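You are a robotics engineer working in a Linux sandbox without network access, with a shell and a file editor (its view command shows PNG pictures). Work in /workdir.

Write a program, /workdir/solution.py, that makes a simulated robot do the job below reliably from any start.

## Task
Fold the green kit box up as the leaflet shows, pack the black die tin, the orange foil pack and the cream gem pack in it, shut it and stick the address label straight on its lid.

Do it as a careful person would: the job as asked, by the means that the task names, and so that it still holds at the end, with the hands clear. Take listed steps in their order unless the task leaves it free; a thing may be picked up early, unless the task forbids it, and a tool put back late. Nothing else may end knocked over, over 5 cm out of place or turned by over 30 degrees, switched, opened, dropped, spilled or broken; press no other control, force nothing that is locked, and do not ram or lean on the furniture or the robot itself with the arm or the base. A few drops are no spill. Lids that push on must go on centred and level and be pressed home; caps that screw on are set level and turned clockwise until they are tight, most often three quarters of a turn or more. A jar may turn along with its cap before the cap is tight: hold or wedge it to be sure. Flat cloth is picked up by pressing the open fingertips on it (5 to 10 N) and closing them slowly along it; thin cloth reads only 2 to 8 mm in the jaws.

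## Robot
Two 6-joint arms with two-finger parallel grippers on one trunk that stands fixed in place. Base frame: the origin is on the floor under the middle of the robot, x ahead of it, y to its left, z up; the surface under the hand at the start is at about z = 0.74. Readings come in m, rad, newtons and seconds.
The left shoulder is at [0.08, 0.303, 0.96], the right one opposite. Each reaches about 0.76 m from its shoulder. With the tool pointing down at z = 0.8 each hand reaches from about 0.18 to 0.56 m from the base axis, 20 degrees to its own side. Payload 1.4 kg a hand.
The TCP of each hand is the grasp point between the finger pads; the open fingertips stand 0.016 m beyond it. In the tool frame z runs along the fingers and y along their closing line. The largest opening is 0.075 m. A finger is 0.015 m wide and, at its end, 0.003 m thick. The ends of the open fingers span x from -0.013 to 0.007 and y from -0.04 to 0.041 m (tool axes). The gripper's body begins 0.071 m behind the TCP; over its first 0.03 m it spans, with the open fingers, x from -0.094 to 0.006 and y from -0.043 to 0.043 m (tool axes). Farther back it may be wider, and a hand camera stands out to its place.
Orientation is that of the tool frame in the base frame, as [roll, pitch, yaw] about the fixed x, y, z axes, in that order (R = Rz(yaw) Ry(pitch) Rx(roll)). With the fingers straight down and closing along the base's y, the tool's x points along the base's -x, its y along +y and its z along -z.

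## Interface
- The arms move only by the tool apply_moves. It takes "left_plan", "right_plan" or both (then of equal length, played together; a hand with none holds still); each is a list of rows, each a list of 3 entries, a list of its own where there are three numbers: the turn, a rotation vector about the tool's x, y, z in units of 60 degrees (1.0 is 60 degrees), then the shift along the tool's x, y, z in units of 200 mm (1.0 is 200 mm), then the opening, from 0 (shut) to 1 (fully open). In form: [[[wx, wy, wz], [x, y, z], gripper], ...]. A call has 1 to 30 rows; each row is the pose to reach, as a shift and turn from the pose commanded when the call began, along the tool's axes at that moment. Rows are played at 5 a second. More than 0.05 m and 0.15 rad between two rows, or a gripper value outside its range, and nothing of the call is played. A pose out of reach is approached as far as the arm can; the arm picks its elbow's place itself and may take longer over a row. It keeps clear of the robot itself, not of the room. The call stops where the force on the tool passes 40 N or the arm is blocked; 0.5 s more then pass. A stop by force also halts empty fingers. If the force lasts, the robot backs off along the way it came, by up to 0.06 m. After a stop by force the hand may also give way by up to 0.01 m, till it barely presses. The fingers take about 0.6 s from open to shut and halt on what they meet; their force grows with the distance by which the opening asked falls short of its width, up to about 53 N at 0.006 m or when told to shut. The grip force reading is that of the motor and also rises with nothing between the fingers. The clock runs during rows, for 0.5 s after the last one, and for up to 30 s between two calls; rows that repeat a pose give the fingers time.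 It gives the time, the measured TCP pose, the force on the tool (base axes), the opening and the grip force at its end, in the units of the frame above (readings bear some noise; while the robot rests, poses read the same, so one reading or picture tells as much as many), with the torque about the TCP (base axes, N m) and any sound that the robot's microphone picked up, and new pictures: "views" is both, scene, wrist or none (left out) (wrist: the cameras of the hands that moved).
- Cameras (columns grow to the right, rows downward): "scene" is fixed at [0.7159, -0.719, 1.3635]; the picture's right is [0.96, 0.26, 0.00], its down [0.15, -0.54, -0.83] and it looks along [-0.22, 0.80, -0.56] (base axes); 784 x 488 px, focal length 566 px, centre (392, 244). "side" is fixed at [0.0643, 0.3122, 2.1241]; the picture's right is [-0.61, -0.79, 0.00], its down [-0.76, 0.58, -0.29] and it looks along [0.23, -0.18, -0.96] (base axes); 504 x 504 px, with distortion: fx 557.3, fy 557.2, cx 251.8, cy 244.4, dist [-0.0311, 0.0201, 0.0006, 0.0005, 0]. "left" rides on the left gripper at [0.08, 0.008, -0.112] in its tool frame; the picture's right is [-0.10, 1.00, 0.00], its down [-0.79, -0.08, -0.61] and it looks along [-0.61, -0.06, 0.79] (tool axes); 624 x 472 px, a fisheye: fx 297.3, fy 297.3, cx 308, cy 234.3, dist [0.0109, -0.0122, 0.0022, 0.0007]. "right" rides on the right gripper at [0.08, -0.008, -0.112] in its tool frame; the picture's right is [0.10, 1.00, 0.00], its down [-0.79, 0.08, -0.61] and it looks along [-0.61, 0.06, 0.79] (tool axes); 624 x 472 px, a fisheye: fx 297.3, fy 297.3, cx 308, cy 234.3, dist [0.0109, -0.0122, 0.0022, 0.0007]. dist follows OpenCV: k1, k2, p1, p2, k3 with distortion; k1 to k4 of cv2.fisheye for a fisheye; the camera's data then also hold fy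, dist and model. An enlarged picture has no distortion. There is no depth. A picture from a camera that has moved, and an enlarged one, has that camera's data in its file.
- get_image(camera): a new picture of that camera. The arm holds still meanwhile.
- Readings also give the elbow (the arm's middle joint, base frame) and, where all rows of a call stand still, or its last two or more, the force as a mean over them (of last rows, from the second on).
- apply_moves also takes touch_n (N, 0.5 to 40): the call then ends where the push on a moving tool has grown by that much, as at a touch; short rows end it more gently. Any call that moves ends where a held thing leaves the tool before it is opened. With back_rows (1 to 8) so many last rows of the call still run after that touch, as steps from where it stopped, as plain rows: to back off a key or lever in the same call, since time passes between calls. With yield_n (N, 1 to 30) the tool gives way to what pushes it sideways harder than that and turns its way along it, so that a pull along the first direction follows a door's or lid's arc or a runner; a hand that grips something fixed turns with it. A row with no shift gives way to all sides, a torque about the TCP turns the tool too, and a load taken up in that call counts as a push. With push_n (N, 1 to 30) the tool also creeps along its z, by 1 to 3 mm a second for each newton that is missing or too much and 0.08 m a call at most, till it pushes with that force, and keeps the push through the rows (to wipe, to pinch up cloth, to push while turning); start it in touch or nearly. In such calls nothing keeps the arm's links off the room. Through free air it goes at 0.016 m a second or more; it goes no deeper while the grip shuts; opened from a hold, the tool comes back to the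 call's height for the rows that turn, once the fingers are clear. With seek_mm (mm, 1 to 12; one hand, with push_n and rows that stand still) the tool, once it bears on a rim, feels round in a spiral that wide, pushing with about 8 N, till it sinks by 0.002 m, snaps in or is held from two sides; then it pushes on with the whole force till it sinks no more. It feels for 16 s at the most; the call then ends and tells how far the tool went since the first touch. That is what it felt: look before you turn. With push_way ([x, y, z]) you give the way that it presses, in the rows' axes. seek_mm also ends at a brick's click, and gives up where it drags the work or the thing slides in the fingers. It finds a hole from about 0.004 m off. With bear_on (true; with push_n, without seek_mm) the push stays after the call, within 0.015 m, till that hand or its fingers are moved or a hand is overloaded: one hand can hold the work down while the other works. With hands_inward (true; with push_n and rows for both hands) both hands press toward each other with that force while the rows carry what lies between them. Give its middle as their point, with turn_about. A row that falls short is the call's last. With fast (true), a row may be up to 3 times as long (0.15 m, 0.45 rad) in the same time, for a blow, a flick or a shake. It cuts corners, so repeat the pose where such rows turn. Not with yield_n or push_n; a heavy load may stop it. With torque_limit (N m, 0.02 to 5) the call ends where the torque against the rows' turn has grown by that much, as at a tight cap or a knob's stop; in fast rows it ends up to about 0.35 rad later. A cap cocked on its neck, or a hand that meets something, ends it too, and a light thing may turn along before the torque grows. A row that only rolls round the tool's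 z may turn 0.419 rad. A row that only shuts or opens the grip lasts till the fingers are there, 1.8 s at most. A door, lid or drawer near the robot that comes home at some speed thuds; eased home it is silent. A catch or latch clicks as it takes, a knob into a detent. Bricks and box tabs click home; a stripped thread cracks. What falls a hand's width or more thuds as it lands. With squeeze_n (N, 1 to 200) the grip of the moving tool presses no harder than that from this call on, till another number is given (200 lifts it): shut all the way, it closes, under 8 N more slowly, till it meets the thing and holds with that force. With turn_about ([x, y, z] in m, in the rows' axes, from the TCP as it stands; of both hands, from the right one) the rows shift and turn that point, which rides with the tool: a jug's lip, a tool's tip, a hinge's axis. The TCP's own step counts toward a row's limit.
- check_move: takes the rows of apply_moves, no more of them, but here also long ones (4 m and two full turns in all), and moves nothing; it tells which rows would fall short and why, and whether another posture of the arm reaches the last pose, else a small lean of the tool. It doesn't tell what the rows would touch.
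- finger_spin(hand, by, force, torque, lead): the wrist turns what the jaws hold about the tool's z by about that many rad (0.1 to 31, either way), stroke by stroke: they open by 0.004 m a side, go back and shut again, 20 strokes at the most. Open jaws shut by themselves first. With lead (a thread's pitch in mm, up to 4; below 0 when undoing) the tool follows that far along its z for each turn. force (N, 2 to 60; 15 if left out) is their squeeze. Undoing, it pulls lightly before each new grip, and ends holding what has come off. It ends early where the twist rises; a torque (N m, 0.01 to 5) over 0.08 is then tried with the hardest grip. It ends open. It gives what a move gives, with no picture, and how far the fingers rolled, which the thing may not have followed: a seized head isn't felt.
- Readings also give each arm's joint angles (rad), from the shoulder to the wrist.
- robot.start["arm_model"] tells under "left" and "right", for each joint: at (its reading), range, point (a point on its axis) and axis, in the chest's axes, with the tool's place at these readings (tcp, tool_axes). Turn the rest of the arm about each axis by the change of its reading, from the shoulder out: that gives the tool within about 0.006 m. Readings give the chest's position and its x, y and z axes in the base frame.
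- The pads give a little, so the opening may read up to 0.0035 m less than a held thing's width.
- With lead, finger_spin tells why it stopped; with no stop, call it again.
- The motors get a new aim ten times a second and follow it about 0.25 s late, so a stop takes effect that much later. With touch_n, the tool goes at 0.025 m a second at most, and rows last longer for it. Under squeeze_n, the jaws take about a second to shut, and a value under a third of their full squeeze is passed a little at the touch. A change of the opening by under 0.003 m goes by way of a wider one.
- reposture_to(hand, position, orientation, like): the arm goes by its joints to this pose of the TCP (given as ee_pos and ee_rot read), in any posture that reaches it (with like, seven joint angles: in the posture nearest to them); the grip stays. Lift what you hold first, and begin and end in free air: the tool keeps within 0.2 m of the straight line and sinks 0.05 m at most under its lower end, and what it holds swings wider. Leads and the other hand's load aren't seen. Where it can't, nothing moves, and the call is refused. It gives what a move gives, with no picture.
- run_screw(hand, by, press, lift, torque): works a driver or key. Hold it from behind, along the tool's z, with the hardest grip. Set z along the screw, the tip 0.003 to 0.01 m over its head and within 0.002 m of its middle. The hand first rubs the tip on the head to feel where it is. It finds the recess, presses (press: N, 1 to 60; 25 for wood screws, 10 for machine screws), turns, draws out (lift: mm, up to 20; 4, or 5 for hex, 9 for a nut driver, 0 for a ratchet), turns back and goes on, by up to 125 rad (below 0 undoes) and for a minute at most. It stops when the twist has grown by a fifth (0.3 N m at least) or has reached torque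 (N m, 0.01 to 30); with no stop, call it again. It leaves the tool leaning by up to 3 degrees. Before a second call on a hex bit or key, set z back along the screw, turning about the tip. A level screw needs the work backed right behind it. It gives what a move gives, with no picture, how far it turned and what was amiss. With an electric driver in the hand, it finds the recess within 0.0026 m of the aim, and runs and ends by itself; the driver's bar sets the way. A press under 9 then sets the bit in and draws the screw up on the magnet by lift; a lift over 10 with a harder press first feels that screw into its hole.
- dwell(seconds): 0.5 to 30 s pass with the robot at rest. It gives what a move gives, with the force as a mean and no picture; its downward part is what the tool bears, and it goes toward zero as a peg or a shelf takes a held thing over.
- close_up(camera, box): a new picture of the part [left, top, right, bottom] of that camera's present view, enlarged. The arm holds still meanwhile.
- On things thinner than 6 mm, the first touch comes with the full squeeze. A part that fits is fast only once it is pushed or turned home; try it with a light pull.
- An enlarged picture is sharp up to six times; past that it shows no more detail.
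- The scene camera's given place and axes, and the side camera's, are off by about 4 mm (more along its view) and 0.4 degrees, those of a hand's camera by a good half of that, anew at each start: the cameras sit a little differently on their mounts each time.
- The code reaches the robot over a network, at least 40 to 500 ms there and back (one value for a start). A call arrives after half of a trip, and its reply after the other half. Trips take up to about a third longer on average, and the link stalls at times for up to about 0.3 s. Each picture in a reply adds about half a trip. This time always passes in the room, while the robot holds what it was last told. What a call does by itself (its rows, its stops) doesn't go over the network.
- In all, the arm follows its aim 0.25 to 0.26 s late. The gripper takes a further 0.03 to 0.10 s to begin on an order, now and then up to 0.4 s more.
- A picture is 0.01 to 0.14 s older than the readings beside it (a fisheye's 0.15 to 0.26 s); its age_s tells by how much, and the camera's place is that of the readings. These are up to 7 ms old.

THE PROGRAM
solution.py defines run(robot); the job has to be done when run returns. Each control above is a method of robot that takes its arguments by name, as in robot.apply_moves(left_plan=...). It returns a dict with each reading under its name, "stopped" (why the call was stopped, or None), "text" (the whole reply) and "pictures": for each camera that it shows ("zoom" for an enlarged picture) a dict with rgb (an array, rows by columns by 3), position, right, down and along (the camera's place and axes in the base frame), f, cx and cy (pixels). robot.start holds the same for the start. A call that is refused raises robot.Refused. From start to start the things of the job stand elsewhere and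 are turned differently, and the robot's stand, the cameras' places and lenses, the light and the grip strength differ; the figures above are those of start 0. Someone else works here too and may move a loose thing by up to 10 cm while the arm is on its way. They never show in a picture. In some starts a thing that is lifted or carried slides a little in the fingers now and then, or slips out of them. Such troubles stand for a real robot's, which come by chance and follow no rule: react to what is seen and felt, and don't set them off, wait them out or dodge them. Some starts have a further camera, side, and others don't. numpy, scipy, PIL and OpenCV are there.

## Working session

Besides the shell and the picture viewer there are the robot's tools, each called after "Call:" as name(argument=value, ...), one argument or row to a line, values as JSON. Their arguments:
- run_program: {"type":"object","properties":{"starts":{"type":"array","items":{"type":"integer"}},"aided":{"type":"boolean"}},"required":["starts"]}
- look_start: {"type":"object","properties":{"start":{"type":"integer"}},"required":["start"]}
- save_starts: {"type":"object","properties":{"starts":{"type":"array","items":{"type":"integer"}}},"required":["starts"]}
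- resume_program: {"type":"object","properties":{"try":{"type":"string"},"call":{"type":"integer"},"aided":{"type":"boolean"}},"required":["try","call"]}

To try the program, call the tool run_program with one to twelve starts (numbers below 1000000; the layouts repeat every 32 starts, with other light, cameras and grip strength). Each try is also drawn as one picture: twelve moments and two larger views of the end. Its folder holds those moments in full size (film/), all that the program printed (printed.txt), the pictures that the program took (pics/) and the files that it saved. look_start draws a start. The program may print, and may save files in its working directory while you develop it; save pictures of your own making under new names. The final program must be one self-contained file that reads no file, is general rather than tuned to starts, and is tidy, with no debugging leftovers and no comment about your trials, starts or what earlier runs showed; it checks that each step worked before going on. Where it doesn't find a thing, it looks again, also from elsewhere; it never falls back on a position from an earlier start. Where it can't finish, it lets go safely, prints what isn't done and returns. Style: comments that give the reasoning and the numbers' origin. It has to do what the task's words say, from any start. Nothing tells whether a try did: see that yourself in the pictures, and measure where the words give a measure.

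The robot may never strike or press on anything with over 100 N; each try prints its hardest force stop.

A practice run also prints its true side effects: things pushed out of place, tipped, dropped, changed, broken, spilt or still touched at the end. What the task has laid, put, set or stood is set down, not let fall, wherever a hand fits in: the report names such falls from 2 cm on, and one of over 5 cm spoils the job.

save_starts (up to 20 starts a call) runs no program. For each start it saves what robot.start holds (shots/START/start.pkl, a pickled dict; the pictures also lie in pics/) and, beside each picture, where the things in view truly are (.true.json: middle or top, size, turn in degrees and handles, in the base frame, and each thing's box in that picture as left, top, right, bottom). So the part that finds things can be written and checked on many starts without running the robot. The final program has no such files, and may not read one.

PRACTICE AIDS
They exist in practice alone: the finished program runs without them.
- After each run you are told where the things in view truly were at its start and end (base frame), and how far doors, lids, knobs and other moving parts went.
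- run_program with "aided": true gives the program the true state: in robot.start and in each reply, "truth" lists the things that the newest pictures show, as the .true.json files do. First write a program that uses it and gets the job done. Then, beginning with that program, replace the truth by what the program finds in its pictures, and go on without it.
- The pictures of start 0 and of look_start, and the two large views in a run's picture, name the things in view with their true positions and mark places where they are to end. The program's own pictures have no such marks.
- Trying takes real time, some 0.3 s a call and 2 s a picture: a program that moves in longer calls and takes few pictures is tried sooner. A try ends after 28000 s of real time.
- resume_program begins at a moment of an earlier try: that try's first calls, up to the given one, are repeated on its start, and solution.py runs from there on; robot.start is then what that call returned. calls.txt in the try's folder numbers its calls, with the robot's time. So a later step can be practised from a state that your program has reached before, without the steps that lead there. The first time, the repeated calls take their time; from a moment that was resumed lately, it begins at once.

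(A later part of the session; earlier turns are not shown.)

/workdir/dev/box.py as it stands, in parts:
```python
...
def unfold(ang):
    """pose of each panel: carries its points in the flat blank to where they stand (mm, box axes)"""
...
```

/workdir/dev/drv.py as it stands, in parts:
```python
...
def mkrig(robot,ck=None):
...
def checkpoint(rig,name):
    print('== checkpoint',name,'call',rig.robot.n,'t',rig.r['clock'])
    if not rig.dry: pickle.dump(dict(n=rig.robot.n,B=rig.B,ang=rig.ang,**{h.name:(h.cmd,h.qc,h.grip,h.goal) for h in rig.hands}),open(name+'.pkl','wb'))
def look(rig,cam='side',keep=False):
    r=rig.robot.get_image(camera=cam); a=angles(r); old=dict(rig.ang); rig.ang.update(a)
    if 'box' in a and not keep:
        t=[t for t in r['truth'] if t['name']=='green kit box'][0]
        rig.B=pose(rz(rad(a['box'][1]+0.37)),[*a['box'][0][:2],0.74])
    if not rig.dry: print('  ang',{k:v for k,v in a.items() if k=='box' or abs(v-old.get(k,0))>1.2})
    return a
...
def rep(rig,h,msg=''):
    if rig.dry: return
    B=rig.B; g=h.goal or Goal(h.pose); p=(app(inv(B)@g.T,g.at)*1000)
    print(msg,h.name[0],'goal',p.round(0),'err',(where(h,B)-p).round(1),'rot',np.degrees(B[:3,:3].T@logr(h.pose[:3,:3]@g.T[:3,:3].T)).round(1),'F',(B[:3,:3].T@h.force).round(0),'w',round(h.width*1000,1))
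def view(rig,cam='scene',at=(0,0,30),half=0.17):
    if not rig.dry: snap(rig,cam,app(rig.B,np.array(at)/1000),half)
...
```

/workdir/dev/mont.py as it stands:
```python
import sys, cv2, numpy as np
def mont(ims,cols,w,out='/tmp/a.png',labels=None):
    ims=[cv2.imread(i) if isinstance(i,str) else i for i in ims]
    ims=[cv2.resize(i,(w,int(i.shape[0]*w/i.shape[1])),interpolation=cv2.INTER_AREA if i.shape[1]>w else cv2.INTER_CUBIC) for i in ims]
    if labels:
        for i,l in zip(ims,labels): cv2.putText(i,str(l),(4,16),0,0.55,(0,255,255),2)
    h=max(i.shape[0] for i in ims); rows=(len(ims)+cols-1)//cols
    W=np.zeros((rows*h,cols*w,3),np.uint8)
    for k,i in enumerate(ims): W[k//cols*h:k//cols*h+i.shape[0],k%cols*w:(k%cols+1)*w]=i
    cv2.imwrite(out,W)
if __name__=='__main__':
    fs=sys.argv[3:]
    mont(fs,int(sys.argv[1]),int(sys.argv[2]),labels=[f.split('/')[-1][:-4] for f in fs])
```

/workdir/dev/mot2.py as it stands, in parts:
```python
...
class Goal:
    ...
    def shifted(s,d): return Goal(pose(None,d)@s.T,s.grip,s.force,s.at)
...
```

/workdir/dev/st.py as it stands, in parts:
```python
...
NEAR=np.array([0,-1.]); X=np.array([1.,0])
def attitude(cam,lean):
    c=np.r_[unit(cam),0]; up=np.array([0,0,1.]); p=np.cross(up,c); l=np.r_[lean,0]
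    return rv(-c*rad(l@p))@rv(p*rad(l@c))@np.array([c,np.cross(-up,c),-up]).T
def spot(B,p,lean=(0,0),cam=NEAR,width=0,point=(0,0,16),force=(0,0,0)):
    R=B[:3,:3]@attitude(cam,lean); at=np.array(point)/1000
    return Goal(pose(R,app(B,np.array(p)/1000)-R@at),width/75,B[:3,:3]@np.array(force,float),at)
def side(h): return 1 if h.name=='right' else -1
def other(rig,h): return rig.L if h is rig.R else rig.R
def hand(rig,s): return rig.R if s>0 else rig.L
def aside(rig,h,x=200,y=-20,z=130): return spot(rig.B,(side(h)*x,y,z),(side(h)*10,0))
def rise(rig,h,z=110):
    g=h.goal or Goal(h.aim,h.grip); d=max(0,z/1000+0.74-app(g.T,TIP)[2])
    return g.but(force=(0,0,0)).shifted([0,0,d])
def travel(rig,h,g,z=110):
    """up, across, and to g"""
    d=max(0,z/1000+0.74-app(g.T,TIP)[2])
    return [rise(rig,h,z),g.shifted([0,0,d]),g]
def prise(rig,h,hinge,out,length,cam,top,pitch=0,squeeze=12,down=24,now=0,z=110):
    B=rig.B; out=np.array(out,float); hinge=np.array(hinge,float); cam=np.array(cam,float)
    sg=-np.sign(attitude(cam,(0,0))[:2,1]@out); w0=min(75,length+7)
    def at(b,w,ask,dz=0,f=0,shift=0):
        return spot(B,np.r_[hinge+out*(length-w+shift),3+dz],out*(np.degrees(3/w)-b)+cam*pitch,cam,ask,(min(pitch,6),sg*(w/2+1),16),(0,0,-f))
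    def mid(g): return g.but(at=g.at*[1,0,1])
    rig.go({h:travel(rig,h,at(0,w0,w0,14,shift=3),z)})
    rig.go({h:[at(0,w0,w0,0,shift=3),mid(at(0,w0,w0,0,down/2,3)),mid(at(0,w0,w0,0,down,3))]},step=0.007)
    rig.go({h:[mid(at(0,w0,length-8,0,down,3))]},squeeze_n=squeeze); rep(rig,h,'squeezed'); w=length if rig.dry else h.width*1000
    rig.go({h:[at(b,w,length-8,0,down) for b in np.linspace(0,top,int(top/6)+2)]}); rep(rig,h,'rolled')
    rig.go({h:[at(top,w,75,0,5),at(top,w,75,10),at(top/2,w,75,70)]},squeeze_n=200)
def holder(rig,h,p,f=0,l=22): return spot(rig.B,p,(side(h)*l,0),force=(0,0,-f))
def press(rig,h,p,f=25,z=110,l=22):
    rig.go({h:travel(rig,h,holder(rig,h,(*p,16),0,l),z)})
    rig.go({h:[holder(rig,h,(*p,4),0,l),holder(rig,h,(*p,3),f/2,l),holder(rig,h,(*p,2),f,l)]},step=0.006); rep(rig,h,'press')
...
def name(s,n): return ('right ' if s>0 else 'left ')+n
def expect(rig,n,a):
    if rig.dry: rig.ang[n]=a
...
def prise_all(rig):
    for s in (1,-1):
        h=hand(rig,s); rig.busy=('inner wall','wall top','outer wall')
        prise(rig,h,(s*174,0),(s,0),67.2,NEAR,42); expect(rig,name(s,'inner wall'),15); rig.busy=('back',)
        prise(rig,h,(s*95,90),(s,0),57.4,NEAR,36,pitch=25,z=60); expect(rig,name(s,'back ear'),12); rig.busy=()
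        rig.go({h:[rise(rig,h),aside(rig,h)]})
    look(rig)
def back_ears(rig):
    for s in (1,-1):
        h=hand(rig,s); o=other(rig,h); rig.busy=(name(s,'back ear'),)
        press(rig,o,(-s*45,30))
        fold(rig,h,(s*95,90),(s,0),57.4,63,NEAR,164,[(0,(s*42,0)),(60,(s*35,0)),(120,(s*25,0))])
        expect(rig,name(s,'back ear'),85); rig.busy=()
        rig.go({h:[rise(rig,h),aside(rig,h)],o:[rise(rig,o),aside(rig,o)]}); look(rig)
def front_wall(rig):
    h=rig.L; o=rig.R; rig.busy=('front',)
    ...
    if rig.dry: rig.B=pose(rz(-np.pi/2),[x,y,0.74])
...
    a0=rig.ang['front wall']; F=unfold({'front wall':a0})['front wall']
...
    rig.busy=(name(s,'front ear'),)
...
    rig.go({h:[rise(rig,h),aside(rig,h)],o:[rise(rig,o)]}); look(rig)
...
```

```bash
cd /workdir
python - <<'E'
s=open('/workdir/dev/st.py').read()
s=s.replace("def elastic(a): return np.minimum(a,10+0.42*(a-10))\nCREASE=0.025   # N mm per degree of spring and mm of crease","def elastic(a): return np.minimum(a/10,1)\nCREASE=1.8   # N mm per mm of crease")
s=s[:s.index('def front_ear(')]+'''def pinch(rig,h,g,gap=30,squeeze=200,z=110,back=35):
    up=g.but(grip=gap/75); pre=up.shifted(-g.T[:3,2]*back/1000)
    rig.go({h:travel(rig,h,pre,z)+[up]})
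    rig.go({h:[g.but(grip=0)]},squeeze_n=squeeze); rep(rig,h,'pinched')
def unpinch(rig,h,gap=22,back=45):
    g=h.goal.but(grip=gap/75,force=(0,0,0)); rig.go({h:[g,g,g.shifted(-g.T[:3,2]*back/1000)]},squeeze_n=200)
def front_ear(rig,s,to=160):
    h=hand(rig,s); o=other(rig,h); B=rig.B; rig.busy=('front wall',)
    a0=rig.ang['front wall']; F=unfold({'front wall':a0})['front wall']
    pinch(rig,o,spot(B,app(F,(-s*55,-61.5-42,1.5)),(-s*25,a0-90),-s*X))
    rig.busy=(name(s,'front ear'),)
    def at(a,push=1,v=42,r=43,off=0):
        e=np.array([s*cd(a),0,sd(a)]); t=np.array([-s*sd(a),0,cd(a)])
        off+=np.interp(a,[0,60,90,160],[20,14,5,8])
        return spot(B,app(F,(s*95,-61.5-v,1.5)+e*r-t*off),(s*np.interp(a,[0,90],[10,22]),a0-90),force=F[:3,:3]@t*push*CREASE*63/r*elastic(a))
    rig.go({h:travel(rig,h,at(0,off=8))})
    rig.go({h:[at(a) for a in np.linspace(0,to,13)]}); rep(rig,h,'ear'); look(rig,h.name,True)
    rig.go({h:[at(a,0) for a in np.linspace(to-15,70,4)]+[at(70,0,110)]})
    expect(rig,name(s,'front ear'),85); rig.busy=('front wall',); unpinch(rig,o); rig.busy=()
    rig.go({h:[rise(rig,h),aside(rig,h)],o:[rise(rig,o)]}); look(rig)
def raise_back(rig,h,to=88):
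    s=side(h); o=other(rig,h); B=rig.B; rig.busy=('back ear','back wall')
    press(rig,o,(-s*45,5),l=20)
    def at(a,push=1,down=0):
        F=unfold({'back wall':a})['back wall']; p=app(F,(s*95.5,61.5+38,1.5+42)); r=p[1:]-[61.5,1.5]
        f=np.array([0,-r[1],r[0]])/(r@r)*CREASE*190*elastic(a)*push
        return spot(B,p,(0,-np.interp(a,[0,90],[22,36])),point=(0,0,6),force=f-[0,0,down])
    pinch(rig,h,at(0),squeeze=18)
    for k,part in enumerate(np.array_split(np.linspace(0,to,10)[1:],3)):
        expect(rig,'back wall',part[-1] if k==2 else part[0]); rig.go({h:[at(a) for a in part]}); rep(rig,h,round(part[-1])); look(rig,'side',True)
    rig.go({h:[h.goal]},squeeze_n=200); rig.busy=()
    g=o.goal.but(force=(0,0,0)); rig.go({o:[g.shifted([0,0,0.005]),g.shifted(-g.T[:3,2]*0.11+B[:3,:3]@[0,-0.03,0])]}); look(rig)
def roll(rig,h,y=-12,peek=True):
    s=side(h); B=rig.B; sg=-s*np.sign(attitude(NEAR,(0,0))[0,1]); N=[name(s,n) for n in ('outer wall','wall top','inner wall')]; rig.busy=N
    def at(a,b,c,d,lean,w=0,f=0,off=4,dz=0,pitch=24):
        F=unfold(dict(zip(N,(a,b,c))))[N[2]]; p=app(F,(s*(174.1+d),y,1.5-off))+[0,0,dz]
        if w is None: w=min(75,101-s*p[0])
        return spot(B,p,(s*lean,-pitch),NEAR,w,(0,sg*(w/2+1),16),F[:3,2]*f)
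    rig.go({h:travel(rig,h,at(0,0,0,76,32,off=0,dz=15,pitch=10))})
    rig.go({h:[at(0,0,0,74,32,off=0,dz=1,pitch=10),at(0,0,0,58,32,off=0,dz=1,pitch=10)]},step=0.006); rep(rig,h,'under')
    parts=[[at(8,0,10,57,32,f=1,pitch=10),at(20,0,15,54,30,f=2,pitch=14),at(35,0,15,52,26,f=2,pitch=18),at(50,2,15,50,22,f=2),at(65,4,15,50,18,f=2),at(78,6,16,50,14,f=2),at(90,8,18,50,10,f=3)],
      [at(90,18,26,50,8,f=4),at(90,28,34,50,5,f=4),at(90,38,42,50,2,f=4),at(90,44,46,50,0,f=4),at(90,44,46,50,0,75,f=4)],
      [at(90,52,54,50,0,70,f=4),at(90,60,60,48,0,None,f=4),at(90,68,68,46,0,None,f=4),at(90,76,76,44,0,None,f=4)]]
    for p in parts:
        rig.go({h:p}); rep(rig,h,'roll'); look(rig,'side',True); view(rig)
    g=spot(B,(s*95,y,27),(0,-24))
    rig.go({h:[g.but(grip=16/75),g.but(grip=0)]},hold=1,squeeze_n=200); rep(rig,h,'shut'); look(rig,'side',True); view(rig)
    for n in N: expect(rig,n,90)
'''
open('/workdir/dev/st.py','w').write(s)
E
cat > solution.py <<'E'
import sys
sys.path.insert(0,'/workdir/dev')
from st import *
def run(robot):
    rig=mkrig(robot,'/workdir/runs/031_start5/front.pkl')
    front_ear(rig,-1); front_ear(rig,1); checkpoint(rig,'fears')
    back_ears(rig); checkpoint(rig,'ears')
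    raise_back(rig,rig.L); checkpoint(rig,'raised')
    roll(rig,rig.R); checkpoint(rig,'rolled')
if __name__=='__main__': run(Dry())
E
python solution.py
```

```text
    gap -17 [4, 4]
    gap -9 [4, 7]
    gap -9 [4, 7]
== checkpoint fears call 72 t 0.0
  call 82 press 34 right {'finger/right back ear': 4}
== checkpoint ears call 88 t 0.0
  call 97 raise_back 125 left {'finger/lid': 0, 'finger/left lid wing': 0, 'body/lid': 0, 'body/left lid wing': 0}
  call 99 raise_back 126 left {'finger/lid': 2, 'finger/left lid wing': 2}
  call 100 raise_back 127 right {'finger/back wall': 0, 'finger/lid': 0, 'finger/right back ear': 2, 'finger/right lid wing': 0, 'body/lid': 0, 'body/tuck flap': 0, 'body/right lid wing': 0}
== checkpoint raised call 101 t 0.0
  call 102 roll 134 right {'finger/lid': 0, 'finger/tuck flap': 4, 'finger/right lid wing': 0, 'body/tuck flap': 0}
    gap 5 [7, 7]
  call 108 roll 140 right {'tip/right front ear': 0, 'finger/right front ear': 2}
  call 110 roll 142 right {'tip/right front ear': 0, 'finger/right front ear': 0}
== checkpoint rolled call 111 t 0.0
```

```bash
cd /workdir; python - <<'E'
s=open('/workdir/dev/st.py').read()
s=s.replace("def holder(rig,h,p,f=0,l=22): return spot(rig.B,p,(side(h)*l,0),force=(0,0,-f))","def holder(rig,h,p,f=0,l=22,cam=NEAR): return spot(rig.B,p,(side(h)*l,0),cam,force=(0,0,-f))")
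s=s.replace("def press(rig,h,p,f=25,z=110,l=22):","def press(rig,h,p,f=25,z=110,l=22,cam=NEAR):").replace(",0,l),z)",",0,l,cam),z)").replace("(*p,4),0,l),holder(rig,h,(*p,3),f/2,l),holder(rig,h,(*p,2),f,l)","(*p,4),0,l,cam),holder(rig,h,(*p,3),f/2,l,cam),holder(rig,h,(*p,2),f,l,cam)")
s=s.replace("press(rig,o,(-s*45,5),l=20)","press(rig,o,(-s*55,-5),l=15,cam=-s*X)").replace("[22,36]","[22,42]")
s=s.replace("g.shifted(-g.T[:3,2]*0.11+B[:3,:3]@[0,-0.03,0])]}); look(rig)","g.shifted([0,0,0.1]),g.shifted(B[:3,:3]@[-s*0.12,-0.02,0.11]),spot(B,(-s*220,-30,110),(-s*10,-20))]}); look(rig)")
s=s.replace("pinch(rig,o,spot(B,app(F,(-s*55,-61.5-42,1.5)),(-s*25,a0-90),-s*X))","rig.go({h:[rise(rig,h),aside(rig,h)]}); pinch(rig,o,spot(B,app(F,(-s*62,-61.5-42,1.5)),(-s*30,a0-90),-s*X))")
s=s.replace("rig.go({h:[rise(rig,h),aside(rig,h)],o:[rise(rig,o)]}); look(rig)\ndef raise","rig.go({h:[rise(rig,h),aside(rig,h)],o:[rise(rig,o),aside(rig,o)]}); look(rig)\ndef raise")
s=s.replace("press(rig,o,(-s*45,30))","press(rig,o,(-s*42,28),l=20)")
open('/workdir/dev/st.py','w').write(s)
E
python solution.py
```

```text
== checkpoint fears call 74 t 0.0
== checkpoint ears call 90 t 0.0
  call 99 raise_back 125 left {'finger/lid': 0, 'finger/left lid wing': 0, 'body/lid': 1, 'body/left lid wing': 1}
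    gap 4 [7, 4]
== checkpoint raised call 103 t 0.0
    gap 12 [7, 7]
  call 110 roll 140 right {'tip/right front ear': 0, 'finger/right front ear': 2}
  call 112 roll 142 right {'tip/right front ear': 0, 'finger/right front ear': 0}
== checkpoint rolled call 113 t 0.0
```

Call:
resume_program(
  try="031_start5",
  call=54,
  aided=true,
)

```text
start 5: the program ran to its end; ended at 271 s after 63 calls; force stops 2, the hardest at 51 N; side effects: kit box left front ear is still touched; kit box left back ear is still touched; kit box right side is still touched; kit box right inner is still touched; picture: runs/032_start5/film.png
truly, at the start (base frame, m): green kit box middle [0.387, 0.028, 0.741], turned -84.0 degrees; black die tin middle [0.506, 0.355, 0.757], turned -84.0 degrees; green kit box inside top [0.391, 0.028, 0.743], turned -84.0 degrees; orange foil pack middle [0.411, 0.351, 0.758], turned -87.0 degrees; cream gem pack middle [0.321, 0.347, 0.757], turned -91.0 degrees; address label middle [0.447, -0.397, 0.815], turned -86.0 degrees; label feeder middle [0.485, -0.394, 0.777], turned -86.0 degrees; green kit box left inner wall middle [0.365, 0.235, 0.741], turned to 0.0 degrees (shut 90.0, open 0.0); green kit box left wall top middle [0.369, 0.198, 0.741], turned to 0.0 degrees (shut 90.0, open 0.0); green kit box left outer wall middle [0.373, 0.16, 0.741], turned to 0.0 degrees (shut 90.0, open 0.0); green kit box left front ear middle [0.28, 0.14, 0.741], turned to -0.0 degrees (shut 90.0, open 0.0); kit goods board middle [0.411, 0.351, 0.744], turned -87.0 degrees; green kit box left back ear middle [0.469, 0.16, 0.741], turned to 0.0 degrees (shut 90.0, open 0.0); green kit box right inner wall middle [0.409,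 -0.179, 0.741], turned to 0.0 degrees (shut 90.0, open 0.0); green kit box front wall middle [0.292, 0.018, 0.741], turned to 0.0 degrees (shut 90.0, open 0.0); green kit box right wall top middle [0.405, -0.142, 0.741], turned to 0.0 degrees (shut 90.0, open 0.0)
truly, at the end (base frame, m): green kit box middle [0.359, 0.008, 0.742], turned -89.0 degrees; black die tin middle [0.506, 0.355, 0.757], turned -84.0 degrees; green kit box inside top [0.363, 0.008, 0.743], turned -89.0 degrees; orange foil pack middle [0.411, 0.351, 0.758], turned -87.0 degrees; cream gem pack middle [0.321, 0.347, 0.757], turned -91.0 degrees; address label middle [0.447, -0.397, 0.815], turned -86.0 degrees; green kit box right wall top middle [0.361, -0.086, 0.813], turned to 55.4 degrees (shut 90.0, open 0.0); green kit box left back ear middle [0.436, 0.104, 0.781], turned to 90.5 degrees (shut 90.0, open 0.0); green kit box right inner wall middle [0.361, -0.084, 0.781], turned to 123.6 degrees (shut 90.0, open 0.0); green kit box right outer wall middle [0.362, -0.09, 0.777], turned to 90.5 degrees (shut 90.0, open 0.0); green kit box right front ear middle [0.324, -0.088, 0.778], turned to 90.0 degrees (shut 90.0, open 0.0); green kit box right back ear middle [0.44, -0.085, 0.782], turned to 90.0 degrees (shut 90.0, open 0.0); green kit box left outer wall middle [0.357, 0.141, 0.742], turned to 0.4 degrees (shut 90.0, open 0.0); green kit box back wall middle [0.452, 0.01, 0.757], turned to 26.6 degrees (shut 90.0, open 0.0); green kit box left lid wing middle [0.535, 0.125, 0.798], turned to 0.2 degrees (shut 90.0, open 0.0); green kit box front wall middle [0.294, 0.007, 0.776], turned to 83.7 degrees (shut 90.0, open 0.0)
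truly, parts that move: green kit box left inner wall turns from 90 (shut) to 0 (open) degrees: 0 at the start, 0 to 40.2 on the way, 14.9 at the end; green kit box left wall top turns from 90 (shut) to 0 (open) degrees: 0 at the start, -1.3 to 0.6 on the way, -0.9 at the end; green kit box left outer wall turns from 90 (shut) to 0 (open) degrees: 0 at the start, -0.2 to 0.4 on the way, 0.4 at the end; green kit box left front ear turns from 90 (shut) to 0 (open) degrees: -0 at the start, -6.7 to 169 on the way, 97.5 at the end; green kit box left back ear turns from 90 (shut) to 0 (open) degrees: 0 at the start, 0 to 155.1 on the way, 90.5 at the end; green kit box right inner wall turns from 90 (shut) to 0 (open) degrees: 0 at the start, 0 to 128.8 on the way, 123.6 at the end; green kit box front wall turns from 90 (shut) to 0 (open) degrees: 0 at the start, 0 to 138.2 on the way, 83.7 at the end; green kit box right wall top turns from 90 (shut) to 0 (open) degrees: 0 at the start, -0.7 to 55.4 on the way, 55.4 at the end
```

```bash
cd /workdir; d=$(ls -d runs/*|tail -1); grep -v '^squeezed\|^press\|^rolled\|snap' $d/log.txt; python dev/mont.py 2 700 $d/pics/*zoom.png
```

```text
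pinched r goal [ 62. -68.  43.] err [-0.5 -1.6  0.1] rot [-0.3 -0.1  0.2] F [ 3. -2.  1.] w 2.5
ear l goal [-57. -46.  46.] err [ 0.1 -5.2 -0. ] rot [-1.2  0.1 -0.5] F [-1.  3. -0.] w 0.0
  ang {'box': ([0.385, 0.002, 0.742], -94.0, 0), 'left front ear': 169.0}
  ang {'box': ([0.384, 0.002, 0.742], -94.0, 0), 'left front ear': 90.2}
pinched l goal [-62. -68.  43.] err [ 0.4  0.5 -2.8] rot [-0.2 -0.1 -0. ] F [0. 2. 0.] w 2.3
ear r goal [ 57. -46.  46.] err [ 0.4 -5.1 -0.2] rot [-1.2  0.3  0.6] F [-2.  4. -2.] w 0.0
  ang {'box': ([0.388, 0.003, 0.742], -93.0, 0), 'right front ear': 170.6}
  ang {'box': ([0.388, 0.003, 0.741], -93.0, 0), 'right front ear': 91.2}
== checkpoint fears call 74 t 188.6
under r goal [144.  90.   2.] err [2.4 0.3 0.5] rot [ 0.  -0.3  0.1] F [ 3. -2.  2.] w 0.0
folded r goal [56. 90. 21.] err [ 1.   0.5 -0.7] rot [0.1 0.2 0.4] F [ 3. -6.  3.] w 0.0
  ang {'box': ([0.388, 0.004, 0.741], -93.0, 0), 'right back ear': 79.7}
under l goal [-144.   90.    2.] err [-2.8 -0.2  1.4] rot [ 0.2  0.7 -0.1] F [-1.  1.  1.] w 0.0
folded l goal [-56.  90.  21.] err [-0.8 -0.4 -0.1] rot [ 0.1 -0.1 -0.1] F [-2. -4.  1.] w 0.0
  ang {'box': ([0.388, 0.004, 0.741], -93.0, 0), 'left back ear': 80.4}
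== checkpoint ears call 90 t 225.5
pinched l goal [-96. 103.  34.] err [-0.8  1.7  0.4] rot [ 0.1 -0.5  0.1] F [2. 4. 3.] w 2.5
29 l goal [-96.  74.  57.] err [-5.9  0.4 -4.1] rot [-0.5  0.3  1.8] F [ 1.  9. -7.] w 2.8
  ang {'box': ([0.379, 0.007, 0.742], -88.0, 0), 'left back ear': 90.7, 'back wall': 9.6}
59 l goal [-96.  45.  56.] err [-10.5   4.7  -1.6] rot [0.9 1.6 3.3] F [-1.  9. -2.] w 3.9
  ang {'box': ([0.371, 0.009, 0.741], -84.0, 0), 'left back ear': 91.9, 'back wall': 18.1}
88 l goal [-96.  21.  41.] err [-9.8 17.8 13.7] rot [5.3 1.1 4.1] F [-4.  7.  8.] w 3.5
  ang {'box': ([0.371, 0.009, 0.741], -84.0, 0), 'back wall': 27.8}
    gap 4 [7, 4]
  ang {'box': ([0.361, 0.008, 0.741], -88.0, 0), 'left front ear': 96.9, 'lid': -1.9}
== checkpoint raised call 103 t 253.1
under r goal [233. -12.   2.] err [ 3.6  0.2 -0.4] rot [ 0.1 -0.4  0.1] F [5. 1. 4.] w 0.0
roll r goal [ 79. -12. 124.] err [-5.1  1.2  2.5] rot [0.1 1.1 0.7] F [ 3. -3. -0.] w 0.0
  ang {'box': ([0.359, 0.007, 0.742], -89.0, 0), 'right inner wall': 30.9, 'right wall top': 8.9, 'right outer wall': 84.8}
    gap 10 [7, 7]
roll r goal [ 44. -12.  79.] err [ 3.5 -1.8  1.5] rot [-0.2 -0.3 -0.1] F [-1.  1.  0.] w 74.7
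  ang {'box': ([0.359, 0.007, 0.741], -89.0, 0), 'right inner wall': 79.9, 'right wall top': 15.0, 'right back ear': 85.2}
    ['stopped in row 4 (right hand): the force on the tool passed its limit at 51 N (the readings are from after the stop); the commanded pose is now the measured one']
roll r goal [ 75. -12.  59.] err [0. 0. 0.] rot [0. 0. 0.] F [ 0. -1.  4.] w 44.6
  ang {'box': ([0.359, 0.008, 0.741], -89.0, 0), 'right inner wall': 111.1, 'right wall top': 10.8, 'right outer wall': 89.8, 'right back ear': 89.4, 'front wall': 83.5}
    ['stopped in row 2 (right hand): the force on the tool passed its limit at 40 N (the readings are from after the stop); the commanded pose is now the measured one']
shut r goal [ 91. -11.  48.] err [0. 0. 0.] rot [0. 0. 0.] F [ 3. -1.  1.] w 11.0
  ang {'box': ([0.359, 0.008, 0.742], -89.0, 0), 'right wall top': 50.0, 'right inner wall': 126.6, 'right front ear': 90.0}
== checkpoint rolled call 117 t 269.9
```

View /tmp/a.png

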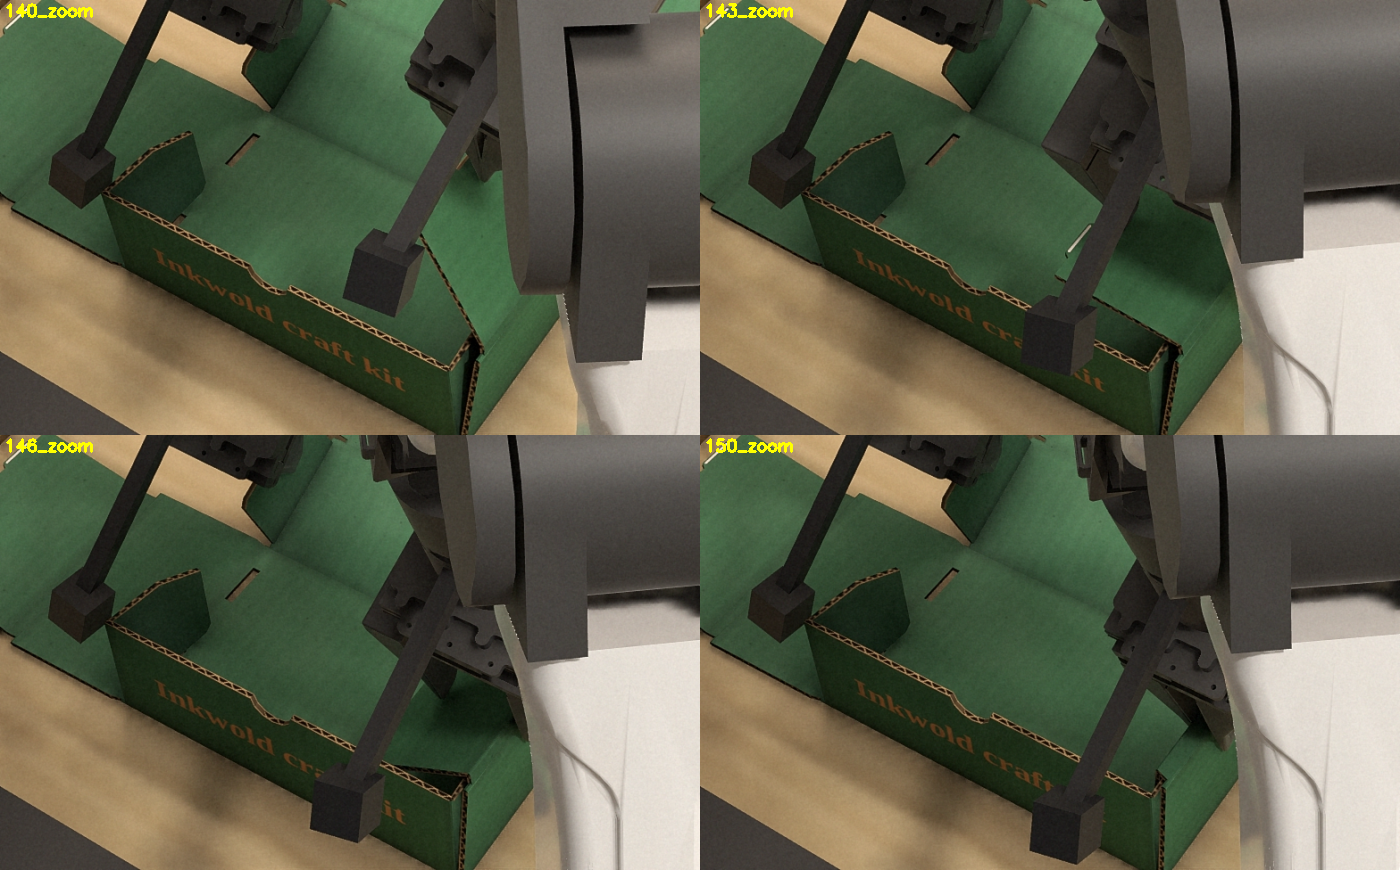

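```bash
cd /workdir
python - <<'E'
s=open('/workdir/dev/st.py').read()
s=s.replace("down=24,now=0,z=110):","down=24,now=0,z=110,seek=False):")
s=s.replace("""    rig.go({h:travel(rig,h,at(0,w0,w0,14,shift=3),z)})
    rig.go({h:[at(0,w0,w0,0,shift=3),mid(at(0,w0,w0,0,down/2,3)),mid(at(0,w0,w0,0,down,3))]},step=0.007)
    rig.go({h:[mid(at(0,w0,length-8,0,down,3))]}""","""    sh=-3 if seek else 3
    if seek:
        def edge(x,dz,f=0): return spot(B,np.r_[hinge+out*(length+x),dz],out*6,cam,75,(0,-sg*37.5,16),(0,0,-f))
        rig.go({h:travel(rig,h,edge(6,14),z)}); rig.go({h:[edge(6,0,2),edge(-3,0,2)]},step=0.005); rep(rig,h,'edge')
        rig.go({h:[mid(at(0,w0,w0,0,down/2,sh)),mid(at(0,w0,w0,0,down,sh))]})
        hinge=hinge-out*2; sh=-1
    else:
        rig.go({h:travel(rig,h,at(0,w0,w0,14,shift=3),z)})
        rig.go({h:[at(0,w0,w0,0,shift=3),mid(at(0,w0,w0,0,down/2,3)),mid(at(0,w0,w0,0,down,3))]},step=0.007)
    rig.go({h:[mid(at(0,w0,length-8,0,down,sh))]}""")
s=s.replace("prise(rig,h,(s*174,0),(s,0),67.2,NEAR,42); expect(rig,name(s,'inner wall'),15)","prise(rig,h,(s*167.4,0),(s,0),73.8,NEAR,42,seek=True); look(rig); expect(rig,name(s,'wall top'),15)")
s=s.replace("def front_ear(rig,s,to=160)","def front_ear(rig,s,to=153)")
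a=s.index("def raise_back("); b=s.index("def roll(")
s=s[:a]+'''def raise_back(rig,h,to=88,half=46):
    o=other(rig,h); B=rig.B; rig.busy=('back ear',)
    def at(k,a,lean,u,v,down=3):
        F=unfold({'back wall':a})['back wall']
        return spot(B,app(F,(side(k)*95.5,61.5+v,1.5+u)),(0,-lean),force=(0,0,-down))
    def turn(k,a0,a1,lean,u,v):
        for a in np.linspace(a0,a1,8)[1:] if rig.dry else ():
            expect(rig,'back wall',a); rig.go({k:[at(k,a,lean+a-a0,u,v)]})
        if not rig.dry: rig.go({k:[at(k,a,lean+a-a0,u,v) for a in np.linspace(a0,a1,8)[1:]]})
        rep(rig,k,'turned'); look(rig)
    pinch(rig,o,at(o,0,5,28,32,0)); turn(o,0,half,5,28,32); B=rig.B; a=rig.ang['back wall']
    pinch(rig,h,at(h,a,a-43,36,32,0),z=140); unpinch(rig,o,back=60)
    rig.go({o:[spot(B,(side(o)*140,-10,120),(side(o)*10,-35)),spot(B,(side(o)*220,-30,110),(side(o)*10,-20))]})
    turn(h,a,to,a-43,36,32)
    rig.go({h:[h.goal.but(force=(0,0,-9))]}); rep(rig,h,'held'); look(rig); rig.busy=()
'''+s[b:]
a=s.index("    parts=[["); b=s.index("    for p in parts:")
s=s[:a]+'''    parts=[[at(8,10,0,57,32,f=1,pitch=10),at(20,15,0,54,30,f=2,pitch=14),at(35,15,1,52,26,f=2,pitch=18),at(50,16,2,50,22,f=2),at(65,18,2,50,18,f=2),at(78,20,3,50,14,f=2),at(90,24,4,50,10,f=3)],
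      [at(90,38,6,50,8,f=4),at(90,54,7,50,5,f=4),at(90,70,8,50,2,f=4),at(90,82,8,50,0,f=4),at(90,82,8,50,0,75,f=4)],
      [at(90,88,18,50,0,70,f=4),at(90,88,32,48,0,None,f=4)],[at(90,88,48,46,0,None,f=4),at(90,88,64,44,0,None,f=4)]]
'''+s[b:]
s=s.replace("rep(rig,h,'roll'); look(rig,'side',True); view(rig)","rep(rig,h,'roll'); look(rig,'side',True)")
open('/workdir/dev/st.py','w').write(s)
E
cat > solution.py <<'E'
import sys
sys.path.insert(0,'/workdir/dev')
from st import *
def run(robot):
    rig=mkrig(robot,'/workdir/runs/031_start5/placed.pkl')
    prise_all(rig); checkpoint(rig,'prised')
    front_wall(rig); checkpoint(rig,'front')
    if rig.dry: rig.ang['front wall']=82
    front_ear(rig,-1); front_ear(rig,1); checkpoint(rig,'fears')
    back_ears(rig); checkpoint(rig,'ears')
    raise_back(rig,rig.L); checkpoint(rig,'raised'); view(rig)
    roll(rig,rig.R); checkpoint(rig,'rolled')
if __name__=='__main__': run(Dry())
E
python solution.py
```

```text
== checkpoint prised call 37 t 0.0
== checkpoint front call 58 t 0.0
== checkpoint fears call 78 t 0.0
== checkpoint ears call 94 t 0.0
  call 115 turn 130 left {'finger/left front ear': 3}
  call 117 raise_back 137 left {'finger/left front ear': 3}
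== checkpoint raised call 118 t 0.0
  call 125 roll 150 right {'tip/right front ear': 0}
  call 127 roll 150 right {'tip/right front ear': 0, 'finger/right front ear': 2}
  call 129 roll 152 right {'tip/right front ear': 0, 'finger/right front ear': 0}
== checkpoint rolled call 130 t 0.0
```

```bash
cd /workdir; cat solution.py; wc -l dev/*.py
```

```text
import sys
sys.path.insert(0,'/workdir/dev')
from st import *
def run(robot):
    rig=mkrig(robot,'/workdir/runs/031_start5/placed.pkl')
    prise_all(rig); checkpoint(rig,'prised')
    front_wall(rig); checkpoint(rig,'front')
    if rig.dry: rig.ang['front wall']=82
    front_ear(rig,-1); front_ear(rig,1); checkpoint(rig,'fears')
    back_ears(rig); checkpoint(rig,'ears')
    raise_back(rig,rig.L); checkpoint(rig,'raised'); view(rig)
    roll(rig,rig.R); checkpoint(rig,'rolled')
if __name__=='__main__': run(Dry())
   67 dev/base.py
   25 dev/box.py
   31 dev/clear.py
   31 dev/colfit.py
   63 dev/drv.py
   70 dev/exp.py
   54 dev/exp2.py
   73 dev/fit0.py
   32 dev/fit1.py
   17 dev/maps.py
   13 dev/mont.py
   79 dev/mot.py
   59 dev/mot2.py
   15 dev/rect0.py
  153 dev/st.py
   12 dev/stiff.py
  794 total
```

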